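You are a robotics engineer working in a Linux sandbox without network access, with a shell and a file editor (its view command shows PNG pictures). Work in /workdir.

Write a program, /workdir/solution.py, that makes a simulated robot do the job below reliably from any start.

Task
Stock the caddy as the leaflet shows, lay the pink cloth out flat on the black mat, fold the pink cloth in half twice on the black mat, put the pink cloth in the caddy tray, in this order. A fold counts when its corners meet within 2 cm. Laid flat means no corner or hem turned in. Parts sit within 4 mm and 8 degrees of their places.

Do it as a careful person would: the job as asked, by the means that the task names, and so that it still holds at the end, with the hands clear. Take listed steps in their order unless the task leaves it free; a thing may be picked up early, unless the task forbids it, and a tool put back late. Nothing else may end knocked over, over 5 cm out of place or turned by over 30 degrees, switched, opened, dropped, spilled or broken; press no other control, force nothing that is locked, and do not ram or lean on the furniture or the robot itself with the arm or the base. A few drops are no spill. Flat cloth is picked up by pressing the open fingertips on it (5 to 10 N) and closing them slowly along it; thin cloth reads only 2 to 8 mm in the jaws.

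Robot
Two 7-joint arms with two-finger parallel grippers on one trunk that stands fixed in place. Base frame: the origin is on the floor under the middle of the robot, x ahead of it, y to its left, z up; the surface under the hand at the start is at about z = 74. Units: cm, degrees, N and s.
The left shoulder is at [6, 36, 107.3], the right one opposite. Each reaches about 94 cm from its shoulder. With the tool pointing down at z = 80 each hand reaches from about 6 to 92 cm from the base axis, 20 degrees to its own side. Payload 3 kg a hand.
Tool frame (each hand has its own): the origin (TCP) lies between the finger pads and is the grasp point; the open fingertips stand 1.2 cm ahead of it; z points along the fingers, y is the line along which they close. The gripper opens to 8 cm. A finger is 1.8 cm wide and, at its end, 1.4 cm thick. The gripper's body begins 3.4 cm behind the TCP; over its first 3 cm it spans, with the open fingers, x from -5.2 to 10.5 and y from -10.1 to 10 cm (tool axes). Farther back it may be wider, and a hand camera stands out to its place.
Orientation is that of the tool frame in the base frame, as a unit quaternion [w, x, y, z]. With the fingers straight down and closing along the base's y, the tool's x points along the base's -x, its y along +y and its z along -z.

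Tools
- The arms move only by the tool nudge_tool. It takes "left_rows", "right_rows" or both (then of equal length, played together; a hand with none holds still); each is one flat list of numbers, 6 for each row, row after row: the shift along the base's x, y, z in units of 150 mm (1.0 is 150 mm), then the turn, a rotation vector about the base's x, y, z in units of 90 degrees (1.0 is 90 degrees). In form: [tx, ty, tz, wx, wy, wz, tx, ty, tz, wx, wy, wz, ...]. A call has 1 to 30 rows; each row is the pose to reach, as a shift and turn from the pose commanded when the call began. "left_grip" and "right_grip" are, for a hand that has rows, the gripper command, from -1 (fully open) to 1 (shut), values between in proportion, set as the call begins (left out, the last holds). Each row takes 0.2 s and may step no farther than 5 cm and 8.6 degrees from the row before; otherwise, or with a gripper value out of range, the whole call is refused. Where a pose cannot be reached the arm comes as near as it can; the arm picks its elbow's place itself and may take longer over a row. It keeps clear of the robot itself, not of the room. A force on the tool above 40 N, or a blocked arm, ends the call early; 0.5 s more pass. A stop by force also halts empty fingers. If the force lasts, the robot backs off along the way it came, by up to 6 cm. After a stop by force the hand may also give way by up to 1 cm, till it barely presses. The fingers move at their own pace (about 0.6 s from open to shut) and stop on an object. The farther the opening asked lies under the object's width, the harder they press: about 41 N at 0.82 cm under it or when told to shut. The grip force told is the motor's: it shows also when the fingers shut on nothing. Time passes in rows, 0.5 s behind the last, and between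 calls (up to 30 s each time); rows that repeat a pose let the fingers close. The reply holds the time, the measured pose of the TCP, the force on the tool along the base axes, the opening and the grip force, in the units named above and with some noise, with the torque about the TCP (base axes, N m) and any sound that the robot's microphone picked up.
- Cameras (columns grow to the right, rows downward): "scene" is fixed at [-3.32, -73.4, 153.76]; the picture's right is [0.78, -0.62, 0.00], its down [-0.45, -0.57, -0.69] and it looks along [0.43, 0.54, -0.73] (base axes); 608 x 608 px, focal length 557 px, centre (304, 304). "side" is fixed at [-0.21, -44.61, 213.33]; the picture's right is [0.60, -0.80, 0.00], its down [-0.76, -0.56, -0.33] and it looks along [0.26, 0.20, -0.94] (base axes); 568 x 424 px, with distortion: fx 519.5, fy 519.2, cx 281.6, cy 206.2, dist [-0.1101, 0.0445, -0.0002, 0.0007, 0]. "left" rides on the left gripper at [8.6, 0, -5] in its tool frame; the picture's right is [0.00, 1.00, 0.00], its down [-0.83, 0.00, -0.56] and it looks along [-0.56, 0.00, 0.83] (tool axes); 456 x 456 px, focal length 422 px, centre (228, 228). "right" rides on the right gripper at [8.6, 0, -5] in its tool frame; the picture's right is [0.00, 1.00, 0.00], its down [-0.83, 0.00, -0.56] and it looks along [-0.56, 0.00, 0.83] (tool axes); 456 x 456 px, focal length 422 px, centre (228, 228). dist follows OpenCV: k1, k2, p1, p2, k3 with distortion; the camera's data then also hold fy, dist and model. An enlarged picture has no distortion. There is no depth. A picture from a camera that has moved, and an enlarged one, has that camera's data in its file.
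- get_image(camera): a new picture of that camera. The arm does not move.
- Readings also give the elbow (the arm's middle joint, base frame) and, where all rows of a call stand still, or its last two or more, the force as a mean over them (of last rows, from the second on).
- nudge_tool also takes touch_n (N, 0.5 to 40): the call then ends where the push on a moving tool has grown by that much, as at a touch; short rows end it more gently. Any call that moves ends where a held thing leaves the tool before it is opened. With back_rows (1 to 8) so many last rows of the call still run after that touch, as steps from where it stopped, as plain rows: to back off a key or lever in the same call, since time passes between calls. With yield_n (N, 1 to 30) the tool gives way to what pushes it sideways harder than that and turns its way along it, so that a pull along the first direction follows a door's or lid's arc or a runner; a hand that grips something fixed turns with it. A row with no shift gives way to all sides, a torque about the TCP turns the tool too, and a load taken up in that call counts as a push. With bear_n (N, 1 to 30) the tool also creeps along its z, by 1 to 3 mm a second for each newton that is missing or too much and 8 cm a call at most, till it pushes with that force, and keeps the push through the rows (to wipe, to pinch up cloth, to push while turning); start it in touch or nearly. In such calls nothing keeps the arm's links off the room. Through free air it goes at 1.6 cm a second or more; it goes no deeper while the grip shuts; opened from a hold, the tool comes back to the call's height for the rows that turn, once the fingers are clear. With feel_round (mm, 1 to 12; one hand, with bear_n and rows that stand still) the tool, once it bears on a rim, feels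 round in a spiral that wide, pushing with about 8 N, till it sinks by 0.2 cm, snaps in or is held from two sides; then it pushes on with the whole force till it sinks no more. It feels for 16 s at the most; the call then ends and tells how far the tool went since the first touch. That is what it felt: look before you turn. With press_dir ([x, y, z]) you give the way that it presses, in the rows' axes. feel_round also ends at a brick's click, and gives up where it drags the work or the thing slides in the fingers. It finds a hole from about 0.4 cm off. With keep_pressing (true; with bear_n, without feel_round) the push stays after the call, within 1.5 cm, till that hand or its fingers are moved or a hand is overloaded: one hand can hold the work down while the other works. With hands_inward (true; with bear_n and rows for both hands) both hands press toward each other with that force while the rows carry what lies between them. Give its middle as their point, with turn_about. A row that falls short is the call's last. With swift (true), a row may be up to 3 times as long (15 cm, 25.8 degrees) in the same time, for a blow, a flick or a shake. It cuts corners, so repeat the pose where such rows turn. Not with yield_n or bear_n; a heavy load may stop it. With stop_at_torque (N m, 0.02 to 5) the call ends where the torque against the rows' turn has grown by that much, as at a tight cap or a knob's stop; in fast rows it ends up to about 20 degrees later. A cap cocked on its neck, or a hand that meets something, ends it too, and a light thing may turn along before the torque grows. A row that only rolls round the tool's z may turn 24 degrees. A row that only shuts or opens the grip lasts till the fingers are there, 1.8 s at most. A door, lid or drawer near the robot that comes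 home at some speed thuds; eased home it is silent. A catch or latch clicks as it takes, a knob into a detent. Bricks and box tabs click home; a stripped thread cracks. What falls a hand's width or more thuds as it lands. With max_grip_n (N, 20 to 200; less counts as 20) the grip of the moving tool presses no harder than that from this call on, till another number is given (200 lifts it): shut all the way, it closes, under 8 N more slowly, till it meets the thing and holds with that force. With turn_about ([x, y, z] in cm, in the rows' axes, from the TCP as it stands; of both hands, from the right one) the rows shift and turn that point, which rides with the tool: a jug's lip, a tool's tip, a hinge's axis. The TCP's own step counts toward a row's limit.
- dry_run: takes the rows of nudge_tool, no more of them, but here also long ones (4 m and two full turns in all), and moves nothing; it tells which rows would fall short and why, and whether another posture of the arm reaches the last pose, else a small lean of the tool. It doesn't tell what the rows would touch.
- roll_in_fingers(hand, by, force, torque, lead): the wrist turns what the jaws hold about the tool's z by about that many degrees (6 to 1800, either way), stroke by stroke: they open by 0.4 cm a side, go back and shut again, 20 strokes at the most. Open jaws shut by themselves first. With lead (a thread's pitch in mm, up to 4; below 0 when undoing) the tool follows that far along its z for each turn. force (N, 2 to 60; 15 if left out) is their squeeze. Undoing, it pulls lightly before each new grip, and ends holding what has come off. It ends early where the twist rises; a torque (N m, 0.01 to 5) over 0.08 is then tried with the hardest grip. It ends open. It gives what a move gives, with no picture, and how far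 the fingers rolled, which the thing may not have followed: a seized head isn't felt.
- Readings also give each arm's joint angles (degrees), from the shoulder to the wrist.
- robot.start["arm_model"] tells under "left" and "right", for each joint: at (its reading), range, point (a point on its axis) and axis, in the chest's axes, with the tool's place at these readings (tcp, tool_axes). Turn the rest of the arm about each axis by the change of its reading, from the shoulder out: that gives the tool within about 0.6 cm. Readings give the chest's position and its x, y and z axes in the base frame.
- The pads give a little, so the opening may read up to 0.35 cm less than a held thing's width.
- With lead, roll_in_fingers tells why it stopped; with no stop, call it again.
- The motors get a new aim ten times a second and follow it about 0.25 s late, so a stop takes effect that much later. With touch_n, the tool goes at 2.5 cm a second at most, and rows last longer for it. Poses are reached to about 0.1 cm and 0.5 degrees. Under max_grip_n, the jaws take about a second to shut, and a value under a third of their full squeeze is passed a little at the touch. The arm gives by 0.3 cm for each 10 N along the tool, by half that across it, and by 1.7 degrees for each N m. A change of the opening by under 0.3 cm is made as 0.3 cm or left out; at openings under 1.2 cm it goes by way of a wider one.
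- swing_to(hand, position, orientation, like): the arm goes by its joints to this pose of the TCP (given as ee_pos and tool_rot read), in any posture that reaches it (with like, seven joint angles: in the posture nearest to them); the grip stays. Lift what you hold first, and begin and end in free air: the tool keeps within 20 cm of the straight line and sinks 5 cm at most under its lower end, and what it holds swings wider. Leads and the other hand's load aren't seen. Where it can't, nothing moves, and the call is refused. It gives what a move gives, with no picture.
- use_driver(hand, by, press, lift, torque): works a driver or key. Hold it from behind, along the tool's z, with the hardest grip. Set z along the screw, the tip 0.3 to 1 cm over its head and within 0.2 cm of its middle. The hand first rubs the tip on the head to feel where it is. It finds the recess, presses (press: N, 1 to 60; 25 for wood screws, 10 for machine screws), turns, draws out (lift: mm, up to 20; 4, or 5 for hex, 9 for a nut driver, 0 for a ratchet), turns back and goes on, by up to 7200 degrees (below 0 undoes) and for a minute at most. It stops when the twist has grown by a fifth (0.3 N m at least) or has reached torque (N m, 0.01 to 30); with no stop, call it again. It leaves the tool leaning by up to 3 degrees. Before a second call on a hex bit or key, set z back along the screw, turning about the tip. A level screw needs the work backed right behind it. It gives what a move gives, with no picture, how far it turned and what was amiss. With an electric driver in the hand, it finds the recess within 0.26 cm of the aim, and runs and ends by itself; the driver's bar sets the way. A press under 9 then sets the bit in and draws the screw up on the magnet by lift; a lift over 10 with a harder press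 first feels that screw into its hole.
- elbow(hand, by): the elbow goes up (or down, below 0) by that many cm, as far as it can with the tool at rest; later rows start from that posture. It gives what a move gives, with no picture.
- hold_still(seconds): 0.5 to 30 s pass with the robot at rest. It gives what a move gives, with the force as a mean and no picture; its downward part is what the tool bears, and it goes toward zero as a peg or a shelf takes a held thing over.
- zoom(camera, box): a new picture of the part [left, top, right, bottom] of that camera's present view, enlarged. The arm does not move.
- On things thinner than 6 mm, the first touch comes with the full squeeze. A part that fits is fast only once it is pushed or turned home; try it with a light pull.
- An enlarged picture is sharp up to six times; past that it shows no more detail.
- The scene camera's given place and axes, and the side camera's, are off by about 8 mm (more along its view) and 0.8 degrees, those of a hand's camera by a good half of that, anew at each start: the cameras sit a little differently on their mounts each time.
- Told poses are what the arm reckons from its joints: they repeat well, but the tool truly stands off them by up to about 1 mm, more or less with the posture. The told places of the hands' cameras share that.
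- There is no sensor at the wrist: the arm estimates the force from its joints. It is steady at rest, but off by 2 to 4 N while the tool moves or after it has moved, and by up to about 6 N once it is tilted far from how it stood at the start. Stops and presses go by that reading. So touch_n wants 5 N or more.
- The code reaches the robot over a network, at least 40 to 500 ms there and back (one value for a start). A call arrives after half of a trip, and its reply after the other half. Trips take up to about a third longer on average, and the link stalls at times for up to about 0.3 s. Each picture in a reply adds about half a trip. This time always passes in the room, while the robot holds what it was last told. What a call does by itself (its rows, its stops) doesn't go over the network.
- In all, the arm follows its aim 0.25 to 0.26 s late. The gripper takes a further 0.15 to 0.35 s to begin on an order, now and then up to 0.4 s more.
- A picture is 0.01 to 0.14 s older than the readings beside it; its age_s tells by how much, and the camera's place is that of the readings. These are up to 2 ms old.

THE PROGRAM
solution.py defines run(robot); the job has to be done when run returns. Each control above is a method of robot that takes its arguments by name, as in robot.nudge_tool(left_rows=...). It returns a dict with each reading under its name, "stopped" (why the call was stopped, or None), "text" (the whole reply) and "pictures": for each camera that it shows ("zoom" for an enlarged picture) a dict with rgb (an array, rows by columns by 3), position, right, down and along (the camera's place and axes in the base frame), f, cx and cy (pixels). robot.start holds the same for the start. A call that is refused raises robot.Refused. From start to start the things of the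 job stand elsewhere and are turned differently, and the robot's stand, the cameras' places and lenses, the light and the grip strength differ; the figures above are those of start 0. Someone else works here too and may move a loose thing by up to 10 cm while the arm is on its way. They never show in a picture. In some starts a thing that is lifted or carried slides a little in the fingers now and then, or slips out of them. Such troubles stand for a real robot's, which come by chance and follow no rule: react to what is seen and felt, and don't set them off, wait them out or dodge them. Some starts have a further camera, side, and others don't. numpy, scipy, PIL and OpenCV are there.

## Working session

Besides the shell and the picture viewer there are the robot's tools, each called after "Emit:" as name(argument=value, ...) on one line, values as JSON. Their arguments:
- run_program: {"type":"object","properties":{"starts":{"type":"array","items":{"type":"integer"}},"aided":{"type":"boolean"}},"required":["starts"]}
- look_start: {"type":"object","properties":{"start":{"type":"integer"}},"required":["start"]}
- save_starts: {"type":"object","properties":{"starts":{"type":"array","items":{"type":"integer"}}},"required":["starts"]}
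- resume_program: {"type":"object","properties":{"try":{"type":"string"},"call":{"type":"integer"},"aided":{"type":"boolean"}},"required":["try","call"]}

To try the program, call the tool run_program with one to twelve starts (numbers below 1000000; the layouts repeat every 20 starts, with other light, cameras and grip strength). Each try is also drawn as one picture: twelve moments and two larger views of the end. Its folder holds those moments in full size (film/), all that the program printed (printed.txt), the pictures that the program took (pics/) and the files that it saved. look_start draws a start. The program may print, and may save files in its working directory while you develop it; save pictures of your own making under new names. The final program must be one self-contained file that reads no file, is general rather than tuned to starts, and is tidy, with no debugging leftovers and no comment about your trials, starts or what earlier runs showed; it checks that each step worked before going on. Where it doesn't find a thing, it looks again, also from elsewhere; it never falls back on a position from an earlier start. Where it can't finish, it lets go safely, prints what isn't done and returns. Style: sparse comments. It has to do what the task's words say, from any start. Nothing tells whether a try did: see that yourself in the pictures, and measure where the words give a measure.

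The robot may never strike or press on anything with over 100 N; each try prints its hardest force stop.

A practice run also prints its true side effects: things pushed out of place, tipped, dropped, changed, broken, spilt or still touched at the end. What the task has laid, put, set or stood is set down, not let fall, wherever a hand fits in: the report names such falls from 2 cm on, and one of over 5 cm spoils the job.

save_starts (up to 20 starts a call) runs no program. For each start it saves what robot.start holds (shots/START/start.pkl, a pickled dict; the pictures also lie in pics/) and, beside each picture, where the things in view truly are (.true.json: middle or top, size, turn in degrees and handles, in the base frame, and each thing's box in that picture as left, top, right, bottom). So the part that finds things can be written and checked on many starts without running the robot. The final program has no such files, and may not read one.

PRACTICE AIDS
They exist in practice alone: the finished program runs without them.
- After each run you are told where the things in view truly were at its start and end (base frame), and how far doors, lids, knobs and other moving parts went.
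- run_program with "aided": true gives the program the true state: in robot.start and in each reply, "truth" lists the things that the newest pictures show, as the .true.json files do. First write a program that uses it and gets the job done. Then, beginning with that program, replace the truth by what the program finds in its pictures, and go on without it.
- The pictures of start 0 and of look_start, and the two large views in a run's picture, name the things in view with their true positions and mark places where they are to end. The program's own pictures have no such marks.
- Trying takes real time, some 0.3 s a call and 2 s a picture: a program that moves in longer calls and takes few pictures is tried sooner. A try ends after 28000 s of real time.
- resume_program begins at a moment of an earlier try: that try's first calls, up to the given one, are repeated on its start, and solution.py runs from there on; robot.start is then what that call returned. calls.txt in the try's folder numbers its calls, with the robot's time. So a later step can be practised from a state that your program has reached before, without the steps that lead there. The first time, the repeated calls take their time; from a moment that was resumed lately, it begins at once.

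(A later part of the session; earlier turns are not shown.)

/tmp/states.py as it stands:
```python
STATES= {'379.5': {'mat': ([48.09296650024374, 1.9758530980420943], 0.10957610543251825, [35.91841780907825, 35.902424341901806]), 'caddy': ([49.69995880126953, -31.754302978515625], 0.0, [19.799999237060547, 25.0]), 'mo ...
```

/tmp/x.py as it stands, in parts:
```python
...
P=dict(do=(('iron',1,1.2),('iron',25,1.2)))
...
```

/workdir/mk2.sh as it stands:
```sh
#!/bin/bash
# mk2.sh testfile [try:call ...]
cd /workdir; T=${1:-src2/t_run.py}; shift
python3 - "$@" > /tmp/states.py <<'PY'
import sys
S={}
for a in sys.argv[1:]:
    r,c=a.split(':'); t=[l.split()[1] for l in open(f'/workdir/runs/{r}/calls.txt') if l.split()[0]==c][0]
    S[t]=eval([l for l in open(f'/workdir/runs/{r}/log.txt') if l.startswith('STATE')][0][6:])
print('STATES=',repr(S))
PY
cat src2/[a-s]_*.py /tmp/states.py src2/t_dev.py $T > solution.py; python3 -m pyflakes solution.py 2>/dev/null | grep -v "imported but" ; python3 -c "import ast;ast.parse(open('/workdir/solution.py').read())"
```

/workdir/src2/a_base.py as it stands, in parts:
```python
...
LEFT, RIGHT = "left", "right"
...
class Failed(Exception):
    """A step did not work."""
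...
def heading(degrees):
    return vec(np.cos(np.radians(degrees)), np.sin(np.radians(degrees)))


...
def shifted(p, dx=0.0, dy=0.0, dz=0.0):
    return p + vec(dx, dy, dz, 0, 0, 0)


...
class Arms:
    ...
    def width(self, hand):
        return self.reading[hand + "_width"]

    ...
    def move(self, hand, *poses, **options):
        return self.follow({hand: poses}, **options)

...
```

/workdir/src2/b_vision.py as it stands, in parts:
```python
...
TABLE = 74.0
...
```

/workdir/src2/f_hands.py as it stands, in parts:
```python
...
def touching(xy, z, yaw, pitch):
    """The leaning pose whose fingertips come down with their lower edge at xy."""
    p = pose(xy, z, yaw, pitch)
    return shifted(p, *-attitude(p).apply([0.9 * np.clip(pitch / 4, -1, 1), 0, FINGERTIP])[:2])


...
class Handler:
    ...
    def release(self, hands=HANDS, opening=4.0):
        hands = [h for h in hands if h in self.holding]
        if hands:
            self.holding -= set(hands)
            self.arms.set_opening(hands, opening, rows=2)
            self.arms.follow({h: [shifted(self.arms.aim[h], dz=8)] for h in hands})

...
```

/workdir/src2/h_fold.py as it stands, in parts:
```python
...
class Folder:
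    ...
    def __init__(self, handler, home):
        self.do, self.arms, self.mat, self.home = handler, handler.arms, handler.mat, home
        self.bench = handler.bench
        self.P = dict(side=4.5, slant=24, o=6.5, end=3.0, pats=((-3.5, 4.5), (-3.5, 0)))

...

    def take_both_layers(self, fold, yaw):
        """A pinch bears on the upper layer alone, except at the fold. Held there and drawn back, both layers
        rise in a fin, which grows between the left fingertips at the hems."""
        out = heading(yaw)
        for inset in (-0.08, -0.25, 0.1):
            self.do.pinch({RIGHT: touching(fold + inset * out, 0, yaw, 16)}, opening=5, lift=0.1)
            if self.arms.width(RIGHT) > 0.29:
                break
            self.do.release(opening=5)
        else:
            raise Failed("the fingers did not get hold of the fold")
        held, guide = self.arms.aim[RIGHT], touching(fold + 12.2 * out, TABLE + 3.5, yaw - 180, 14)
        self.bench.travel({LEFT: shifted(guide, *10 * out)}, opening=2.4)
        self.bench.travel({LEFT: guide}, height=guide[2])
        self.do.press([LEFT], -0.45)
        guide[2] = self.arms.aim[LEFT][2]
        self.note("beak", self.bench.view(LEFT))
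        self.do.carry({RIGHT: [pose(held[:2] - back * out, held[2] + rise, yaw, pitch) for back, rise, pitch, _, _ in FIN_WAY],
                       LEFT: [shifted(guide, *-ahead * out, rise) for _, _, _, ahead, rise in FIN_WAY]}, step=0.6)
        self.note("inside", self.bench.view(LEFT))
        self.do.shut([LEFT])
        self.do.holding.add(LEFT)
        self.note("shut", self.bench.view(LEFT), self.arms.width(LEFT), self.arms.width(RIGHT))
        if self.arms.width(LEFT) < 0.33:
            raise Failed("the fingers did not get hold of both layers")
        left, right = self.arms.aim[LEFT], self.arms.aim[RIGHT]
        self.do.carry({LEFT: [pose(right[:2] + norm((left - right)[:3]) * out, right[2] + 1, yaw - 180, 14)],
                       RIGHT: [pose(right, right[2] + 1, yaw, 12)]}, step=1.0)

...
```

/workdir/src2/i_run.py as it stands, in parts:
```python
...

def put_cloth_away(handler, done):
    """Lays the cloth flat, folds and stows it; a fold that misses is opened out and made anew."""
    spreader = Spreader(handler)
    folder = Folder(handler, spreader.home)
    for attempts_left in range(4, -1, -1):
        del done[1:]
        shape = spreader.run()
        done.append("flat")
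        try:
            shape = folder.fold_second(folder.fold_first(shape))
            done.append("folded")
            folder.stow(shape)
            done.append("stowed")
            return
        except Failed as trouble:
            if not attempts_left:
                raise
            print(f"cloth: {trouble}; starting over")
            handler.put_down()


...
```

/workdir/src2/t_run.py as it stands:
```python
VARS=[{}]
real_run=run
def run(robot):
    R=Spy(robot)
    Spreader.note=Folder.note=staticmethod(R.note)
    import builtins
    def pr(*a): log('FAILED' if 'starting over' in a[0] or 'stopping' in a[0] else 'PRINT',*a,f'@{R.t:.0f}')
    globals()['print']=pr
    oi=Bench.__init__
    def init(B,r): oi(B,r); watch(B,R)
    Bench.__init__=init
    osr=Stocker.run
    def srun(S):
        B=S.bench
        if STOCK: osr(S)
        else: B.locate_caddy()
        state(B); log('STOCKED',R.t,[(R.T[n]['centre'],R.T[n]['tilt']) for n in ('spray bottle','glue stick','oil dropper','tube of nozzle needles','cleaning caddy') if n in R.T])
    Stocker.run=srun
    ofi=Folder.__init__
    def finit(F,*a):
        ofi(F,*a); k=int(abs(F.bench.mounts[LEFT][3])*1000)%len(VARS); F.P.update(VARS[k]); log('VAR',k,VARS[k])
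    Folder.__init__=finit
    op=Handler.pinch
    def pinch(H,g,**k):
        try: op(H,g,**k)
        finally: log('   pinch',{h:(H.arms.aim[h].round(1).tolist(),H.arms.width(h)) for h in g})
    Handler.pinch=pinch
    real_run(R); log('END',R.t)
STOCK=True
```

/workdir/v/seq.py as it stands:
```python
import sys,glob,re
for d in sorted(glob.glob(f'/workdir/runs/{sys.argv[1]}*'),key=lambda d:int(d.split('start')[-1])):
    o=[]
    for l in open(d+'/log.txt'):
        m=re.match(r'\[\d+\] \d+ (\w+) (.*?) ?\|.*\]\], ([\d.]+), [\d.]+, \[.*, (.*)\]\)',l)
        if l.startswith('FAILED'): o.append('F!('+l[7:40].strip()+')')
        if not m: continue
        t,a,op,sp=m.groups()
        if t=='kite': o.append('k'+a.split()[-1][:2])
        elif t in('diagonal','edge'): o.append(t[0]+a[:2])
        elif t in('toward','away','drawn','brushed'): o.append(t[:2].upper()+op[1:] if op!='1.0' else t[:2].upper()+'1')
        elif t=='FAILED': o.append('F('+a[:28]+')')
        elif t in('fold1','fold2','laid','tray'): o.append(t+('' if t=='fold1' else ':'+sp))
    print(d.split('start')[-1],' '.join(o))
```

```bash
cd /workdir; python3 - <<'E'
import re
p='src2/h_fold.py'; s=open(p).read()
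s=s.replace("self.P = dict(side=4.5, slant=24, o=6.5, end=3.0, pats=((-3.5, 4.5), (-3.5, 0)))","self.P = dict(side=4.5, slant=35, o=6.5, end=3.5, g=0.0, pats=((-3.5, 4.5), (-3.5, 0)))")
old=s[s.index("    def take_both_layers"):s.index("        held, guide =")]
new='''    def take_fold(self, fold, yaw):
        """A pinch bears on the upper layer alone, except right at the fold."""
        inset = -0.22
        for _ in range(5):
            try:
                self.do.pinch({RIGHT: touching(fold + inset * heading(yaw), 0, yaw, 16)}, opening=5, lift=0.1)
            except Failed:
                inset += 0.2
                continue
            if self.arms.width(RIGHT) > 0.29:
                return
            self.arms.move(RIGHT, shifted(self.arms.aim[RIGHT], dz=-0.11))
            self.do.release(opening=5)
            inset -= 0.14
        raise Failed("the fingers did not get hold of the fold")

    def take_both_layers(self, fold, yaw):
        """Held at the fold and drawn back, both layers rise in a fin, which grows between the left fingertips."""
        out = heading(yaw)
        self.take_fold(fold, yaw)
'''
s=s.replace(old,new)
s=s.replace("touching(fold + 12.2 * out, TABLE + 3.5","touching(fold + 12.2 * out + self.P['g'] * heading(yaw - 90), TABLE + 3.5")
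open(p,'w').write(s)
p='src2/i_run.py'; s=open(p).read()
s=s.replace("for attempts_left in range(4, -1, -1):","for attempts_left in range(ATTEMPTS - 1, -1, -1):").replace("def put_cloth_away","ATTEMPTS = 5\n\n\ndef put_cloth_away")
open(p,'w').write(s)
p='src2/t_run.py'; s=open(p).read()
s=s.replace("VARS=[{}]","VARS=[{'g':0.0},{'g':0.3}]").replace("STOCK=True","STOCK=False\nATTEMPTS=1")
open(p,'w').write(s)
E
./mk2.sh
```

```text
(no output)
```

Emit:
run_program(starts=[120,121,122,123,124,125,126,128,129,130,131,132], aided=true)

```text
start 120: the program ran to its end; ended at 366 s after 178 calls; force stops 2, the hardest at 40 N; side effects: none; picture: runs/102_start120/film.png
truly, at the start (base frame, cm): spray bottle middle [41.8, -59.6, 79.7], turned 163.0 degrees; glue stick middle [34.1, -53.5, 78.6], turned 84.0 degrees; oil dropper middle [36.2, -37.7, 78.4], turned -85.0 degrees; tube of nozzle needles middle [34.7, -31.7, 78.3], turned -90.0 degrees; pink cloth middle [56.8, 28.4, 76.0], its own corners [[45.3, 24.0, 74.1], [56.9, 26.7, 74.1], [64.9, 39.3, 74.1], [56.2, 21.8, 74.1]], 25% lying open; black mat top [48.2, -8.0, 74.3], turned -90.0 degrees; caddy tray top [49.7, -44.5, 74.7], turned -90.0 degrees; cleaning caddy middle [49.7, -41.8, 75.6], turned -90.0 degrees; leaflet middle [81.2, -15.0, 87.3], turned -97.0 degrees
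truly, at the end (base frame, cm): spray bottle middle [41.8, -59.6, 79.7], turned 163.0 degrees; glue stick middle [34.1, -53.5, 78.6], turned 84.0 degrees; oil dropper middle [36.2, -37.7, 78.4], turned -85.0 degrees; tube of nozzle needles middle [34.7, -31.7, 78.3], turned -90.0 degrees; pink cloth middle [49.2, -44.1, 75.1], its own corners [[41.6, -38.0, 74.8], [41.7, -39.3, 74.8], [41.9, -37.9, 76.3], [41.8, -38.1, 76.2]], 26% lying open; black mat top [48.2, -8.0, 74.3], turned -90.0 degrees; caddy tray top [49.7, -44.5, 74.7], turned -90.0 degrees; cleaning caddy middle [49.7, -41.8, 75.6], turned -90.0 degrees

start 121: the program ran to its end; ended at 1010 s after 445 calls; force stops 1, the hardest at 40 N; side effects: none; picture: runs/102_start121/film.png
truly, at the start (base frame, cm): spray bottle middle [42.7, -55.5, 79.7], turned 18.0 degrees; glue stick middle [39.0, -36.9, 78.6], turned -156.0 degrees; oil dropper middle [43.9, -47.3, 78.4], turned -82.0 degrees; tube of nozzle needles middle [41.3, -31.5, 78.3], turned -119.0 degrees; pink cloth middle [59.4, 19.9, 75.9], its own corners [[48.9, 15.7, 74.1], [59.9, 17.3, 74.1], [67.9, 30.9, 74.1], [60.0, 13.3, 74.1]], 22% lying open; black mat top [58.2, -8.0, 74.3], turned -90.0 degrees; caddy tray top [59.7, -44.5, 74.7], turned -90.0 degrees; cleaning caddy middle [59.7, -41.8, 75.6], turned -90.0 degrees
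truly, at the end (base frame, cm): spray bottle middle [42.7, -55.5, 79.7], turned 18.0 degrees; glue stick middle [39.0, -36.9, 78.6], turned -156.0 degrees; oil dropper middle [43.9, -47.3, 78.4], turned -82.0 degrees; tube of nozzle needles middle [41.3, -31.5, 78.3], turned -119.0 degrees; pink cloth middle [59.4, -44.3, 75.2], its own corners [[50.9, -39.0, 75.5], [51.9, -37.5, 75.4], [52.1, -37.3, 74.9], [52.3, -38.8, 74.8]], 27% lying open; black mat top [58.2, -8.0, 74.3], turned -90.0 degrees; caddy tray top [59.7, -44.5, 74.7], turned -90.0 degrees; cleaning caddy middle [59.7, -41.8, 75.6], turned -90.0 degrees

start 122: the program ran to its end; ended at 459 s after 222 calls; force stops 0; side effects: none; picture: runs/102_start122/film.png
truly, at the start (base frame, cm): spray bottle middle [43.7, -34.7, 79.7], turned -29.0 degrees; glue stick middle [48.9, -42.6, 78.6], turned -119.0 degrees; oil dropper middle [48.1, -23.4, 78.4], turned -109.0 degrees; tube of nozzle needles middle [48.7, -19.3, 78.3], turned -123.0 degrees; pink cloth middle [69.0, 41.4, 76.0], its own corners [[58.5, 37.6, 74.1], [68.9, 40.3, 74.1], [74.7, 50.8, 74.1], [71.0, 33.1, 74.3]], 20% lying open; black mat top [63.2, 7.0, 74.3], turned -90.0 degrees; caddy tray top [64.7, -29.5, 74.7], turned -90.0 degrees; cleaning caddy middle [64.7, -26.8, 75.6], turned -90.0 degrees
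truly, at the end (base frame, cm): spray bottle middle [43.7, -34.7, 79.7], turned -29.0 degrees; glue stick middle [48.9, -42.6, 78.6], turned -119.0 degrees; oil dropper middle [48.1, -23.4, 78.4], turned -109.0 degrees; tube of nozzle needles middle [48.7, -19.3, 78.3], turned -123.0 degrees; pink cloth middle [64.0, -29.7, 75.2], its own corners [[56.1, -23.6, 74.8], [56.9, -22.6, 75.4], [56.9, -22.7, 74.8], [56.9, -24.1, 74.8]], 27% lying open; black mat top [63.2, 7.0, 74.3], turned -90.0 degrees; caddy tray top [64.7, -29.5, 74.7], turned -90.0 degrees

start 123: the program ran to its end; ended at 384 s after 168 calls; force stops 0; side effects: none; picture: runs/102_start123/film.png
truly, at the start (base frame, cm): spray bottle middle [52.5, -43.5, 79.7], turned -147.0 degrees; glue stick middle [48.6, -15.5, 78.6], turned 16.0 degrees; oil dropper middle [53.5, -19.9, 78.4], turned -100.0 degrees; tube of nozzle needles middle [57.2, -13.7, 78.3], turned -99.0 degrees; pink cloth middle [67.2, 41.3, 76.0], its own corners [[57.6, 41.5, 74.4], [68.0, 41.2, 74.1], [75.9, 51.1, 74.2], [61.8, 36.9, 74.1]], 21% lying open; black mat top [68.2, 12.0, 74.3], turned -90.0 degrees; caddy tray top [69.7, -24.5, 74.7], turned -90.0 degrees; cleaning caddy middle [69.7, -21.8, 75.6], turned -90.0 degrees
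truly, at the end (base frame, cm): spray bottle middle [52.5, -43.5, 79.7], turned -147.0 degrees; glue stick middle [48.6, -15.5, 78.6], turned 16.0 degrees; oil dropper middle [53.5, -19.9, 78.4], turned -100.0 degrees; tube of nozzle needles middle [57.2, -13.7, 78.3], turned -99.0 degrees; pink cloth middle [69.0, -24.4, 75.1], its own corners [[62.0, -17.4, 74.8], [61.8, -17.5, 75.4], [61.6, -17.9, 75.6], [62.1, -18.9, 74.8]], 26% lying open; black mat top [68.2, 12.0, 74.3], turned -90.0 degrees; caddy tray top [69.7, -24.5, 74.7], turned -90.0 degrees

start 124: the program ran to its end; ended at 40 s after 31 calls; force stops 0; side effects: none; picture: runs/102_start124/film.png
truly, at the start (base frame, cm): spray bottle middle [48.4, -42.8, 79.7], turned 155.0 degrees; glue stick middle [43.8, -9.8, 78.6], turned -153.0 degrees; oil dropper middle [44.0, -28.5, 78.4], turned -109.0 degrees; tube of nozzle needles middle [48.9, -18.2, 78.3], turned -113.0 degrees; pink cloth middle [59.5, 41.2, 76.4], its own corners [[48.0, 41.0, 74.3], [60.1, 39.8, 74.1], [68.2, 51.1, 74.1], [53.0, 37.3, 77.7]], 19% lying open; black mat top [63.2, 7.0, 74.3], turned -90.0 degrees; caddy tray top [64.7, -29.5, 74.7], turned -90.0 degrees; cleaning caddy middle [64.7, -26.8, 75.6], turned -90.0 degrees
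truly, at the end (base frame, cm): spray bottle middle [48.4, -42.8, 79.7], turned 155.0 degrees; glue stick middle [43.8, -9.8, 78.6], turned -153.0 degrees; oil dropper middle [44.0, -28.5, 78.4], turned -109.0 degrees; tube of nozzle needles middle [48.9, -18.2, 78.3], turned -113.0 degrees; pink cloth middle [59.5, 41.2, 76.4], its own corners [[48.0, 41.0, 74.3], [60.1, 39.8, 74.1], [68.2, 51.1, 74.1], [53.0, 37.3, 77.7]], 19% lying open; black mat top [63.2, 7.0, 74.3], turned -90.0 degrees; caddy tray top [64.7, -29.5, 74.7], turned -90.0 degrees

start 125: the program ran to its end; ended at 394 s after 168 calls; force stops 0; side effects: none; picture: runs/102_start125/film.png
truly, at the start (base frame, cm): spray bottle middle [42.3, -40.8, 79.7], turned -155.0 degrees; glue stick middle [36.9, -26.8, 78.6], turned 97.0 degrees; oil dropper middle [34.4, -11.1, 78.4], turned -117.0 degrees; tube of nozzle needles middle [40.9, -14.7, 78.3], turned -114.0 degrees; pink cloth middle [55.7, 44.9, 76.2], its own corners [[45.7, 39.8, 74.1], [56.1, 42.7, 74.1], [61.4, 56.4, 74.1], [56.1, 37.4, 74.1]], 20% lying open; black mat top [53.2, 17.0, 74.3], turned -90.0 degrees; caddy tray top [54.7, -19.5, 74.7], turned -90.0 degrees; cleaning caddy middle [54.7, -16.8, 75.6], turned -90.0 degrees; test cube middle [92.1, -31.7, 75.5], turned -81.0 degrees
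truly, at the end (base frame, cm): spray bottle middle [42.3, -40.8, 79.7], turned -155.0 degrees; glue stick middle [36.9, -26.8, 78.6], turned 97.0 degrees; oil dropper middle [34.4, -11.1, 78.4], turned -117.0 degrees; tube of nozzle needles middle [40.9, -14.7, 78.3], turned -114.0 degrees; pink cloth middle [54.2, -19.5, 75.1], its own corners [[47.0, -12.4, 74.9], [47.3, -12.3, 75.1], [47.4, -12.6, 75.3], [49.7, -14.2, 74.8]], 27% lying open; black mat top [53.2, 17.0, 74.3], turned -90.0 degrees; caddy tray top [54.7, -19.5, 74.7], turned -90.0 degrees

start 126: the program ran to its end; ended at 572 s after 261 calls; force stops 0; side effects: none; picture: runs/102_start126/film.png
truly, at the start (base frame, cm): spray bottle middle [46.5, -42.9, 79.7], turned 93.0 degrees; glue stick middle [41.1, -42.9, 78.6], turned 26.0 degrees; oil dropper middle [44.0, -52.7, 78.4], turned -79.0 degrees; tube of nozzle needles middle [39.2, -36.5, 78.3], turned -99.0 degrees; pink cloth middle [64.7, 13.4, 76.0], its own corners [[52.3, 13.3, 74.3], [62.7, 14.1, 74.1], [76.5, 22.4, 74.3], [61.3, 7.2, 74.9]], 20% lying open; black mat top [58.2, -13.0, 74.3], turned -90.0 degrees; caddy tray top [59.7, -49.5, 74.7], turned -90.0 degrees; cleaning caddy middle [59.7, -46.8, 75.6], turned -90.0 degrees; leaflet middle [87.9, -27.6, 87.3], turned -90.0 degrees
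truly, at the end (base frame, cm): spray bottle middle [45.9, -42.1, 79.7], turned 94.0 degrees; glue stick middle [41.1, -42.9, 78.6], turned 26.0 degrees; oil dropper middle [44.0, -52.7, 78.4], turned -79.0 degrees; tube of nozzle needles middle [39.2, -36.5, 78.3], turned -99.0 degrees; pink cloth middle [59.6, -49.3, 75.1], its own corners [[51.9, -43.5, 74.9], [51.9, -43.6, 75.1], [52.0, -43.8, 75.5], [51.8, -44.0, 74.8]], 26% lying open; black mat top [58.2, -13.0, 74.3], turned -90.0 degrees; caddy tray top [59.7, -49.5, 74.7], turned -90.0 degrees; cleaning caddy middle [59.7, -46.8, 75.6], turned -90.0 degrees

start 128: the program ran to its end; ended at 39 s after 31 calls; force stops 0; side effects: none; picture: runs/102_start128/film.png
truly, at the start (base frame, cm): spray bottle middle [47.1, -45.7, 79.7], turned -163.0 degrees; glue stick middle [39.1, -22.6, 78.6], turned 167.0 degrees; oil dropper middle [45.7, -34.5, 78.4], turned -60.0 degrees; tube of nozzle needles middle [40.2, -14.8, 78.3], turned -60.0 degrees; pink cloth middle [64.2, 33.8, 75.9], its own corners [[53.1, 32.1, 74.1], [62.5, 33.7, 74.1], [73.5, 43.1, 74.1], [61.3, 28.3, 74.9]], 20% lying open; black mat top [58.2, 7.0, 74.3], turned -90.0 degrees; caddy tray top [59.7, -29.5, 74.7], turned -90.0 degrees; cleaning caddy middle [59.7, -26.8, 75.6], turned -90.0 degrees
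truly, at the end (base frame, cm): spray bottle middle [47.1, -45.7, 79.7], turned -163.0 degrees; glue stick middle [39.1, -22.6, 78.6], turned 167.0 degrees; oil dropper middle [45.7, -34.5, 78.4], turned -60.0 degrees; tube of nozzle needles middle [40.2, -14.8, 78.3], turned -60.0 degrees; pink cloth middle [64.2, 33.8, 75.9], its own corners [[53.1, 32.1, 74.1], [62.5, 33.7, 74.1], [73.5, 43.1, 74.1], [61.3, 28.3, 74.9]], 20% lying open; black mat top [58.2, 7.0, 74.3], turned -90.0 degrees; caddy tray top [59.7, -29.5, 74.7], turned -90.0 degrees

start 129: the program ran to its end; ended at 420 s after 198 calls; force stops 2, the hardest at 40 N; side effects: none; picture: runs/102_start129/film.png
truly, at the start (base frame, cm): spray bottle middle [45.2, -51.1, 79.7], turned 44.0 degrees; glue stick middle [40.4, -20.5, 78.6], turned -13.0 degrees; oil dropper middle [38.7, -30.4, 78.4], turned -101.0 degrees; tube of nozzle needles middle [36.0, -20.5, 78.3], turned -120.0 degrees; pink cloth middle [58.5, 40.2, 76.4], its own corners [[49.0, 34.3, 74.1], [60.3, 38.2, 74.1], [64.1, 51.3, 74.1], [58.3, 34.5, 74.8]], 19% lying open; black mat top [53.2, 7.0, 74.3], turned -90.0 degrees; caddy tray top [54.7, -29.5, 74.7], turned -90.0 degrees; cleaning caddy middle [54.7, -26.8, 75.6], turned -90.0 degrees; leaflet middle [87.5, 6.8, 87.3], turned -101.0 degrees
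truly, at the end (base frame, cm): spray bottle middle [45.2, -51.1, 79.7], turned 44.0 degrees; glue stick middle [40.4, -20.5, 78.6], turned -13.0 degrees; oil dropper middle [38.7, -30.4, 78.4], turned -101.0 degrees; tube of nozzle needles middle [36.0, -20.5, 78.3], turned -120.0 degrees; pink cloth middle [53.4, -29.4, 75.1], its own corners [[45.7, -23.9, 75.5], [45.3, -24.8, 74.8], [46.0, -25.0, 76.5], [45.3, -24.0, 75.5]], 26% lying open; black mat top [53.2, 7.0, 74.3], turned -90.0 degrees; caddy tray top [54.7, -29.5, 74.7], turned -90.0 degrees; cleaning caddy middle [54.7, -26.8, 75.6], turned -90.0 degrees

start 130: the program ran to its end; ended at 607 s after 238 calls; force stops 1, the hardest at 40 N; side effects: none; picture: runs/102_start130/film.png
truly, at the start (base frame, cm): spray bottle middle [36.8, -38.4, 79.7], turned -31.0 degrees; glue stick middle [33.4, -16.0, 78.6], turned -82.0 degrees; oil dropper middle [40.1, -32.5, 78.4], turned -73.0 degrees; tube of nozzle needles middle [36.8, -21.7, 78.3], turned -88.0 degrees; pink cloth middle [57.5, 40.9, 75.9], its own corners [[47.0, 41.1, 74.5], [58.0, 39.6, 74.1], [65.2, 49.6, 74.1], [53.8, 34.7, 74.1]], 20% lying open; black mat top [53.2, 7.0, 74.3], turned -90.0 degrees; caddy tray top [54.7, -29.5, 74.7], turned -90.0 degrees; cleaning caddy middle [54.7, -26.8, 75.6], turned -90.0 degrees; leaflet middle [85.0, 2.3, 87.3], turned -98.0 degrees
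truly, at the end (base frame, cm): spray bottle middle [36.8, -38.4, 79.7], turned -31.0 degrees; glue stick middle [33.4, -16.0, 78.6], turned -82.0 degrees; oil dropper middle [40.1, -32.5, 78.4], turned -73.0 degrees; tube of nozzle needles middle [36.8, -21.7, 78.3], turned -88.0 degrees; pink cloth middle [53.9, -29.5, 75.3], its own corners [[46.6, -22.9, 74.8], [46.2, -24.2, 75.0], [45.9, -23.7, 75.2], [46.9, -22.6, 75.3]], 26% lying open; black mat top [53.2, 7.0, 74.3], turned -90.0 degrees; caddy tray top [54.7, -29.5, 74.7], turned -90.0 degrees; cleaning caddy middle [54.7, -26.8, 75.6], turned -90.0 degrees

start 131: the program ran to its end; ended at 321 s after 137 calls; force stops 0; side effects: none; picture: runs/102_start131/film.png
truly, at the start (base frame, cm): spray bottle middle [47.2, -54.5, 79.7], turned 123.0 degrees; glue stick middle [40.1, -34.3, 78.6], turned 67.0 degrees; oil dropper middle [36.5, -39.6, 78.4], turned -80.0 degrees; tube of nozzle needles middle [33.7, -28.3, 78.3], turned -66.0 degrees; pink cloth middle [59.3, 31.3, 76.0], its own corners [[51.3, 24.6, 74.1], [60.2, 30.2, 74.1], [62.4, 41.1, 74.4], [62.1, 25.2, 74.1]], 19% lying open; black mat top [53.2, -3.0, 74.3], turned -90.0 degrees; caddy tray top [54.7, -39.5, 74.7], turned -90.0 degrees; cleaning caddy middle [54.7, -36.8, 75.6], turned -90.0 degrees
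truly, at the end (base frame, cm): spray bottle middle [47.2, -54.5, 79.7], turned 123.0 degrees; glue stick middle [40.1, -34.3, 78.6], turned 67.0 degrees; oil dropper middle [36.5, -39.6, 78.4], turned -80.0 degrees; tube of nozzle needles middle [33.7, -28.3, 78.3], turned -66.0 degrees; pink cloth middle [51.1, 4.6, 76.5], its own corners [[47.6, 5.1, 75.5], [49.6, 5.1, 74.4], [51.0, 6.0, 74.4], [46.3, 5.4, 74.4]], 15% lying open; black mat top [53.2, -3.0, 74.3], turned -90.0 degrees; caddy tray top [54.7, -39.5, 74.7], turned -90.0 degrees; cleaning caddy middle [54.7, -36.8, 75.6], turned -90.0 degrees

start 132: the program ran to its end; ended at 402 s after 184 calls; force stops 1, the hardest at 40 N; side effects: none; picture: runs/102_start132/film.png
truly, at the start (base frame, cm): spray bottle middle [38.2, -64.5, 79.7], turned 146.0 degrees; glue stick middle [40.2, -55.0, 78.6], turned -172.0 degrees; oil dropper middle [35.8, -53.4, 78.4], turned -114.0 degrees; tube of nozzle needles middle [36.5, -49.0, 78.3], turned -74.0 degrees; pink cloth middle [60.9, 9.3, 76.1], its own corners [[51.3, 3.4, 74.1], [61.1, 7.6, 74.1], [67.9, 20.8, 74.1], [62.4, 3.5, 74.1]], 21% lying open; black mat top [53.2, -23.0, 74.3], turned -90.0 degrees; caddy tray top [54.7, -59.5, 74.7], turned -90.0 degrees; cleaning caddy middle [54.7, -56.8, 75.6], turned -90.0 degrees
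truly, at the end (base frame, cm): spray bottle middle [38.2, -64.5, 79.7], turned 146.0 degrees; glue stick middle [40.2, -55.0, 78.6], turned -171.0 degrees; oil dropper middle [35.8, -53.4, 78.4], turned -114.0 degrees; tube of nozzle needles middle [36.5, -49.0, 78.3], turned -74.0 degrees; pink cloth middle [54.2, -59.8, 75.1], its own corners [[46.8, -53.7, 74.8], [46.7, -54.4, 74.8], [47.2, -53.4, 76.1], [47.4, -52.8, 74.8]], 26% lying open; black mat top [53.2, -23.0, 74.3], turned -90.0 degrees; caddy tray top [54.7, -59.5, 74.7], turned -90.0 degrees; cleaning caddy middle [54.7, -56.8, 75.6], turned -90.0 degrees
```

```bash
cd /workdir; python3 v/seq.py 102; python3 v/corn.py 102 'fold1|fold2|tray'; grep -H -E "VAR|FAILED|PRINT|  !" runs/102*/log.txt | cut -c1-260 | sed 's/runs.102_start//;s/.log.txt//'
```

```text
120 k37 d37 e21 TO.84 e24 AW.88 DR1 fold1 fold2:2.6 laid:2.6 tray:2.1
121 k31 d37 F(the fingers did not get hold) k28 k34 d37 e20 TO.58 k36 d37 F(the cloth slipped out of the) k31 d33 e21 TO.66 e23 TO.62 e23 TO.54 k31 d32 e20 TO.68 e22 AW.86 DR.96 e28 TO.87 e28 AW.86 DR.99 fold1 fold2:2.0 laid:2.1 tray:2.2
122 k29 k33 d35 e22 TO.61 e24 TO.87 e26 AW.86 DR.99 fold1 fold2:1.9 laid:1.6 tray:1.6
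123 k35 d37 e24 TO.79 e25 AW.89 DR.99 fold1 fold2:1.5 laid:1.8 tray:1.6
124 F!(stopping: the caddy was not found)
125 k36 d37 e24 TO.91 e26 AW.9 DR1 fold1 fold2:1.3 laid:2.9 tray:3.2
126 k34 d37 e22 TO.81 e20 AW.85 DR.96 e28 TO.85 e24 AW.95 DR1 F(the caddy is in the way) e28 TO.88 e25 AW.87 DR1 BR1 fold1 fold2:1.2 laid:1.0 tray:0.8
128 F!(stopping: the caddy was not found)
129 k36 d37 e22 TO.82 e26 TO.87 e24 AW.87 DR1 BR1 fold1 fold2:2.3 laid:2.5 tray:1.8
130 k33 d37 e22 TO.63 e20 TO.61 k37 d37 e21 TO.92 e26 AW.89 DR.99 fold1 fold2:1.6 laid:2.0 tray:1.8
131 k34 d37 e22 TO.85 e26 AW.85 DR.97 fold1 F!(stopping: the fingers did not get)
132 k35 d37 e21 TO.77 e25 AW.9 DR.99 BR.99 fold1 fold2:1.7 laid:1.9 tray:1.7
== 102_start120 own idx top..bottom [0, 1, 2, 3] flat z [ 0.4  0.1  0.   0. ]
  fold1   [109] near [-0.5 -0.7 -0.2] far [-0.5 -0.4 -0.4]
  fold2   [139] x [ 0.4 -1.2  0.9 -0.4] y [-0.1  0.1  0.3 -0.7] z [ 0.1  0.   1.5  1.2] 2.6 
  tray    [177] x [-0.1 -0.   0.1  0. ] y [ 0.  -1.2  0.1 -0.1] z [ 0.   0.   1.5  1.4] 2.1 
== 102_start121 own idx top..bottom [2, 3, 0, 1] flat z [ 0.3  0.   1.   0. ]
  fold1   [375] near [-0.3 -0.2 -0.3] far [ 0.1 -0.4 -0.6]
  fold2   [404] x [ 0.6 -0.8 -0.6  0.7] y [-0.3  0.   1.   0. ] z [ 0.3  0.   1.3  0.8] 2.0 
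  tray    [443] x [ 0.1  0.3 -1.1 -0.1] y [ 0.9 -0.6 -0.9  0.6] z [ 0.1  0.   0.7  0.6] 2.2 
== 102_start122 own idx top..bottom [2, 3, 0, 1] flat z [ 0.   0.4  0.   0. ]
  fold1   [152] near [-0.6 -0.6 -0.6] far [-0.4 -0.4 -0.2]
  fold2   [183] x [ 0.2 -1.1 -0.2  0.6] y [-0.3  0.3  0.8 -0.3] z [ 0.2  0.   0.6  0.7] 1.9 
  tray    [221] x [ 0.   0.  -0.8  0. ] y [ 0.4 -1.  -0.5  0.5] z [ 0.   0.   0.   0.6] 1.6 
== 102_start123 own idx top..bottom [0, 3, 2, 1] flat z [ 0.   0.   0.3  0. ]
  fold1   [106] near [-0.6 -0.2  0. ] far [-0.4 -0.2 -0.2]
  fold2   [129] x [ 0.2 -1.2 -0.1  0.2] y [-0.1  0.1  0.4 -0.2] z [ 0.   0.2  0.9  0.6] 1.5 
  tray    [167] x [ 0.1  0.2 -0.3 -0.1] y [ 0.3 -1.2 -0.2  0.2] z [ 0.   0.   0.8  0.6] 1.6 
== 102_start125 own idx top..bottom [0, 3, 2, 1] flat z [ 0.6  0.1  0.   0. ]
  fold1   [105] near [-0.5 -0.1 -0.8] far [-0.1 -0.3 -0.1]
  fold2   [128] x [ 0.2 -0.9 -0.2  0.2] y [ 0.1 -0.1  0.2 -0.1] z [ 0.4  0.   0.7  0.6] 1.3 
  tray    [167] x [-0.3  2.4  0.1 -0. ] y [ 0.1 -1.7 -0.1  0.2] z [ 0.1  0.   0.5  0.3] 3.2 
== 102_start126 own idx top..bottom [0, 3, 2, 1] flat z [ 0.   0.   0.   1.9]
  fold1   [199] near [ 0.  -0.2 -0.1] far [ 0.  -0.3 -0.4]
  fold2   [222] x [-0.1 -0.5  0.1  0.1] y [ 0.   0.   0.4 -0.2] z [ 0.1  0.   0.9  0.2] 1.2 
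  tray    [260] x [ 0.  -0.1  0.1  0. ] y [ 0.2 -0.3 -0.1  0.1] z [ 0.1  0.   0.7  0.3] 0.8 
== 102_start129 own idx top..bottom [0, 1, 2, 3] flat z [ 0.8  0.   0.5  1.6]
  fold1   [127] near [ 0.  -0.4  0. ] far [ 0.  -0.3 -0.6]
  fold2   [158] x [-0.1 -0.8  0.   0. ] y [-0.1  0.2  0.2 -0.8] z [ 0.3  0.   2.2  0.3] 2.3 
  tray    [197] x [ 0.2 -0.2  0.5 -0.2] y [ 0.5 -0.4 -0.6  0.4] z [ 0.7  0.   1.7  0.7] 1.8 
== 102_start130 own idx top..bottom [0, 1, 2, 3] flat z [ 0.   0.   0.3  0.6]
  fold1   [174] near [-0.2 -0.3  0.1] far [-0.2 -0.4 -0.5]
  fold2   [197] x [ 0.4 -1.2 -0.2  0.2] y [-0.2  0.   0.7  0. ] z [ 0.   0.3  0.8  0.3] 1.6 
  tray    [236] x [ 0.2 -0.2 -0.5  0.5] y [ 0.4 -0.9 -0.4  0.7] z [ 0.   0.2  0.4  0.5] 1.8 
== 102_start132 own idx top..bottom [0, 1, 2, 3] flat z [ 0.8  0.   0.2  1. ]
  fold1   [122] near [-0.1 -0.4 -0.2] far [-0.3 -0.2 -0.7]
  fold2   [145] x [-0.2 -1.1  0.2  0.4] y [-0.1  0.2  0.  -0.5] z [ 0.2  0.   0.8  0. ] 1.7 
  tray    [183] x [-0.2 -0.3  0.2  0.4] y [-0.2 -0.9  0.1  0.8] z [ 0.   0.   1.3  0. ] 1.7 
120:   ! limit 15.6 right [-3.0, -34.0, 14.0, 174.0, 12.0, 40.0, -61.0] [35.0, -32.0, 93.0, 60.0, 0.0, 0.0]
120:VAR 1 {'g': 0.3}
120:   ! 83.5 stopped in row 2 (right hand): the force on the tool passed its limit at 40 ['pinch', 'pinch', 'shut', 'set_opening'] [([46.03, -12.74, 75.69], 0.29)]
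120:   ! 251.4 stopped in row 1 (right hand): the force on the tool passed its limit at 40 ['pinch', 'pinch', 'shut', 'set_opening'] [([46.03, -13.63, 75.79], 4.03)]
120:PRINT the job is done @366
121:VAR 1 {'g': 0.3}
121:PRINT cloth: the fingers did not get hold of the cloth; trying again @140
121:[73] 140 FAILED the fingers did not get hold of the cloth | ([[64.5, -19.1, 75.7], [46.3, 3.3, 74.4], [66.4, 22.4, 76.1], [51.0, 0.3, 74.4]], 0.45, 77.4, [23.7, 41.5])
121:   ! limit 215.1 left [65.0, 31.0, -19.0, 59.0, 10.0, 91.0, 119.0] [48.0, -20.0, 119.0, 70.0, 0.0, 0.0]
121:   ! 236.8 stopped in row 1 (right hand): the force on the tool passed its limit at 40 ['pinch', 'pinch', 'shut', 'set_opening'] [([52.16, -10.54, 75.52], 0.32)]
121:   ! limit 326.4 left [62.0, 31.0, -15.0, 59.0, 8.0, 91.0, 119.0] [48.0, -20.0, 119.0, 70.0, 0.0, 0.0]
121:   ! 383.4 stopped in row 10 (left hand): the held thing left the tool; the commanded  ['run', 'open_out', 'stretch', 'carry'] [([55.52, 5.67, 101.69], 0.0)]
121:PRINT cloth: the cloth slipped out of the fingers; trying again @383
121:[173] 383 FAILED the cloth slipped out of the fingers | ([[58.2, 3.4, 74.4], [63.7, -13.3, 81.6], [57.0, -15.3, 101.4], [61.3, -14.6, 79.0]], 0.15, 103.4, [18.8, 32.9])
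121:PRINT the job is done @1010
122:VAR 0 {'g': 0.0}
122:   ! limit 100.6 left [12.0, 16.0, 35.0, 84.0, -9.0, 83.0, 117.0] [53.0, -6.0, 119.0, 70.0, 0.0, 0.0]
122:PRINT the job is done @458
123:VAR 1 {'g': 0.3}
123:PRINT the job is done @384
124:FAILED stopping: the caddy was not found @37
124:PRINT not done: stock the caddy; lay the cloth flat on the mat; fold the cloth twice; put the cloth in the tray @40
125:VAR 1 {'g': 0.3}
125:   ! 332.7 stopped in row 1 (right hand): the held thing left the tool; the commanded  ['put_cloth_away', 'stow', 'scoop', 'move'] [([51.03, 18.62, 75.86], 1.15)]
125:PRINT the job is done @394
126:VAR 0 {'g': 0.0}
126:PRINT cloth: the caddy is in the way; trying again @294
126:[134] 294 FAILED the caddy is in the way | ([[41.6, -25.8, 74.4], [69.3, -23.3, 76.6], [71.0, 3.5, 74.4], [41.3, 3.6, 74.4]], 1.0, 76.6, [27.9, 41.5])
126:PRINT the job is done @572
128:FAILED stopping: the caddy was not found @36
128:PRINT not done: stock the caddy; lay the cloth flat on the mat; fold the cloth twice; put the cloth in the tray @39
129:VAR 0 {'g': 0.0}
129:   ! 283.9 stopped in row 7 (right hand): the force on the tool passed its limit at 40 ['pinch', 'pinch', 'press', 'move'] [([50.96, 1.0, 75.72], 5.02)]
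129:   ! 293.3 stopped in row 1 (right hand): the force on the tool passed its limit at 40 ['take_both_layers', 'take_fold', 'release', 'set_opening'] [([50.98, 0.95, 75.7], 4.26)]
129:PRINT the job is done @420
130:VAR 1 {'g': 0.3}
130:   ! 145.6 stopped in row 1 (left hand): the force on the tool passed its limit at 40  ['pinch', 'pinch', 'shut', 'set_opening'] [([46.04, 15.39, 75.69], 2.49)]
130:   ! limit 248.9 left [19.0, 2.0, 28.0, 99.0, -1.0, 79.0, 118.0] [45.0, -6.0, 119.0, 70.0, 0.0, 0.0]
130:   ! 537.3 stopped in row 1 (right hand): the held thing left the tool; the commanded  ['put_cloth_away', 'stow', 'scoop', 'move'] [([51.33, 11.96, 75.83], 0.84)]
130:PRINT the job is done @607
131:VAR 1 {'g': 0.3}
131:   ! limit 226.5 left [5.0, 34.0, 39.0, 134.0, -82.0, 30.0, 116.0] [38.0, -1.0, 77.0, 2.0, 15.0, 0.0]
131:FAILED stopping: the fingers did not get hold of both layers @296
131:PRINT not done: fold the cloth twice; put the cloth in the tray @321
132:VAR 0 {'g': 0.0}
132:   ! 88.9 stopped in row 1 (right hand): the force on the tool passed its limit at 40 ['pinch', 'pinch', 'shut', 'set_opening'] [([38.06, -11.53, 75.53], 0.29)]
132:   ! limit 140.5 right [17.0, -9.0, -3.0, 170.0, -2.0, 19.0, -34.0] [37.0, -28.0, 85.0, 50.0, 0.0, 0.0]
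132:   ! limit 277.6 right [19.0, 24.0, -8.0, 140.0, 55.0, 23.0, -131.0] [51.0, -29.0, 77.0, 90.0, 16.0, 0.0]
132:   ! limit 303.0 right [21.0, 19.0, -15.0, 142.0, 45.0, 24.0, -125.0] [51.0, -32.0, 80.0, 90.0, 12.0, 0.0]
132:   ! 345.4 stopped in row 1 (right hand): the held thing left the tool; the commanded  ['put_cloth_away', 'stow', 'scoop', 'move'] [([51.54, -17.91, 75.88], 0.96)]
132:   ! limit 366.4 right [-12.0, 29.0, -15.0, 105.0, 10.0, 47.0, -122.0] [64.0, -64.0, 90.0, 90.0, 0.0, 0.0]
132:   ! limit 382.9 right [-17.0, 23.0, -5.0, 138.0, 6.0, 19.0, -117.0] [51.0, -55.0, 79.0, 90.0, 0.0, 0.0]
132:PRINT the job is done @402
```

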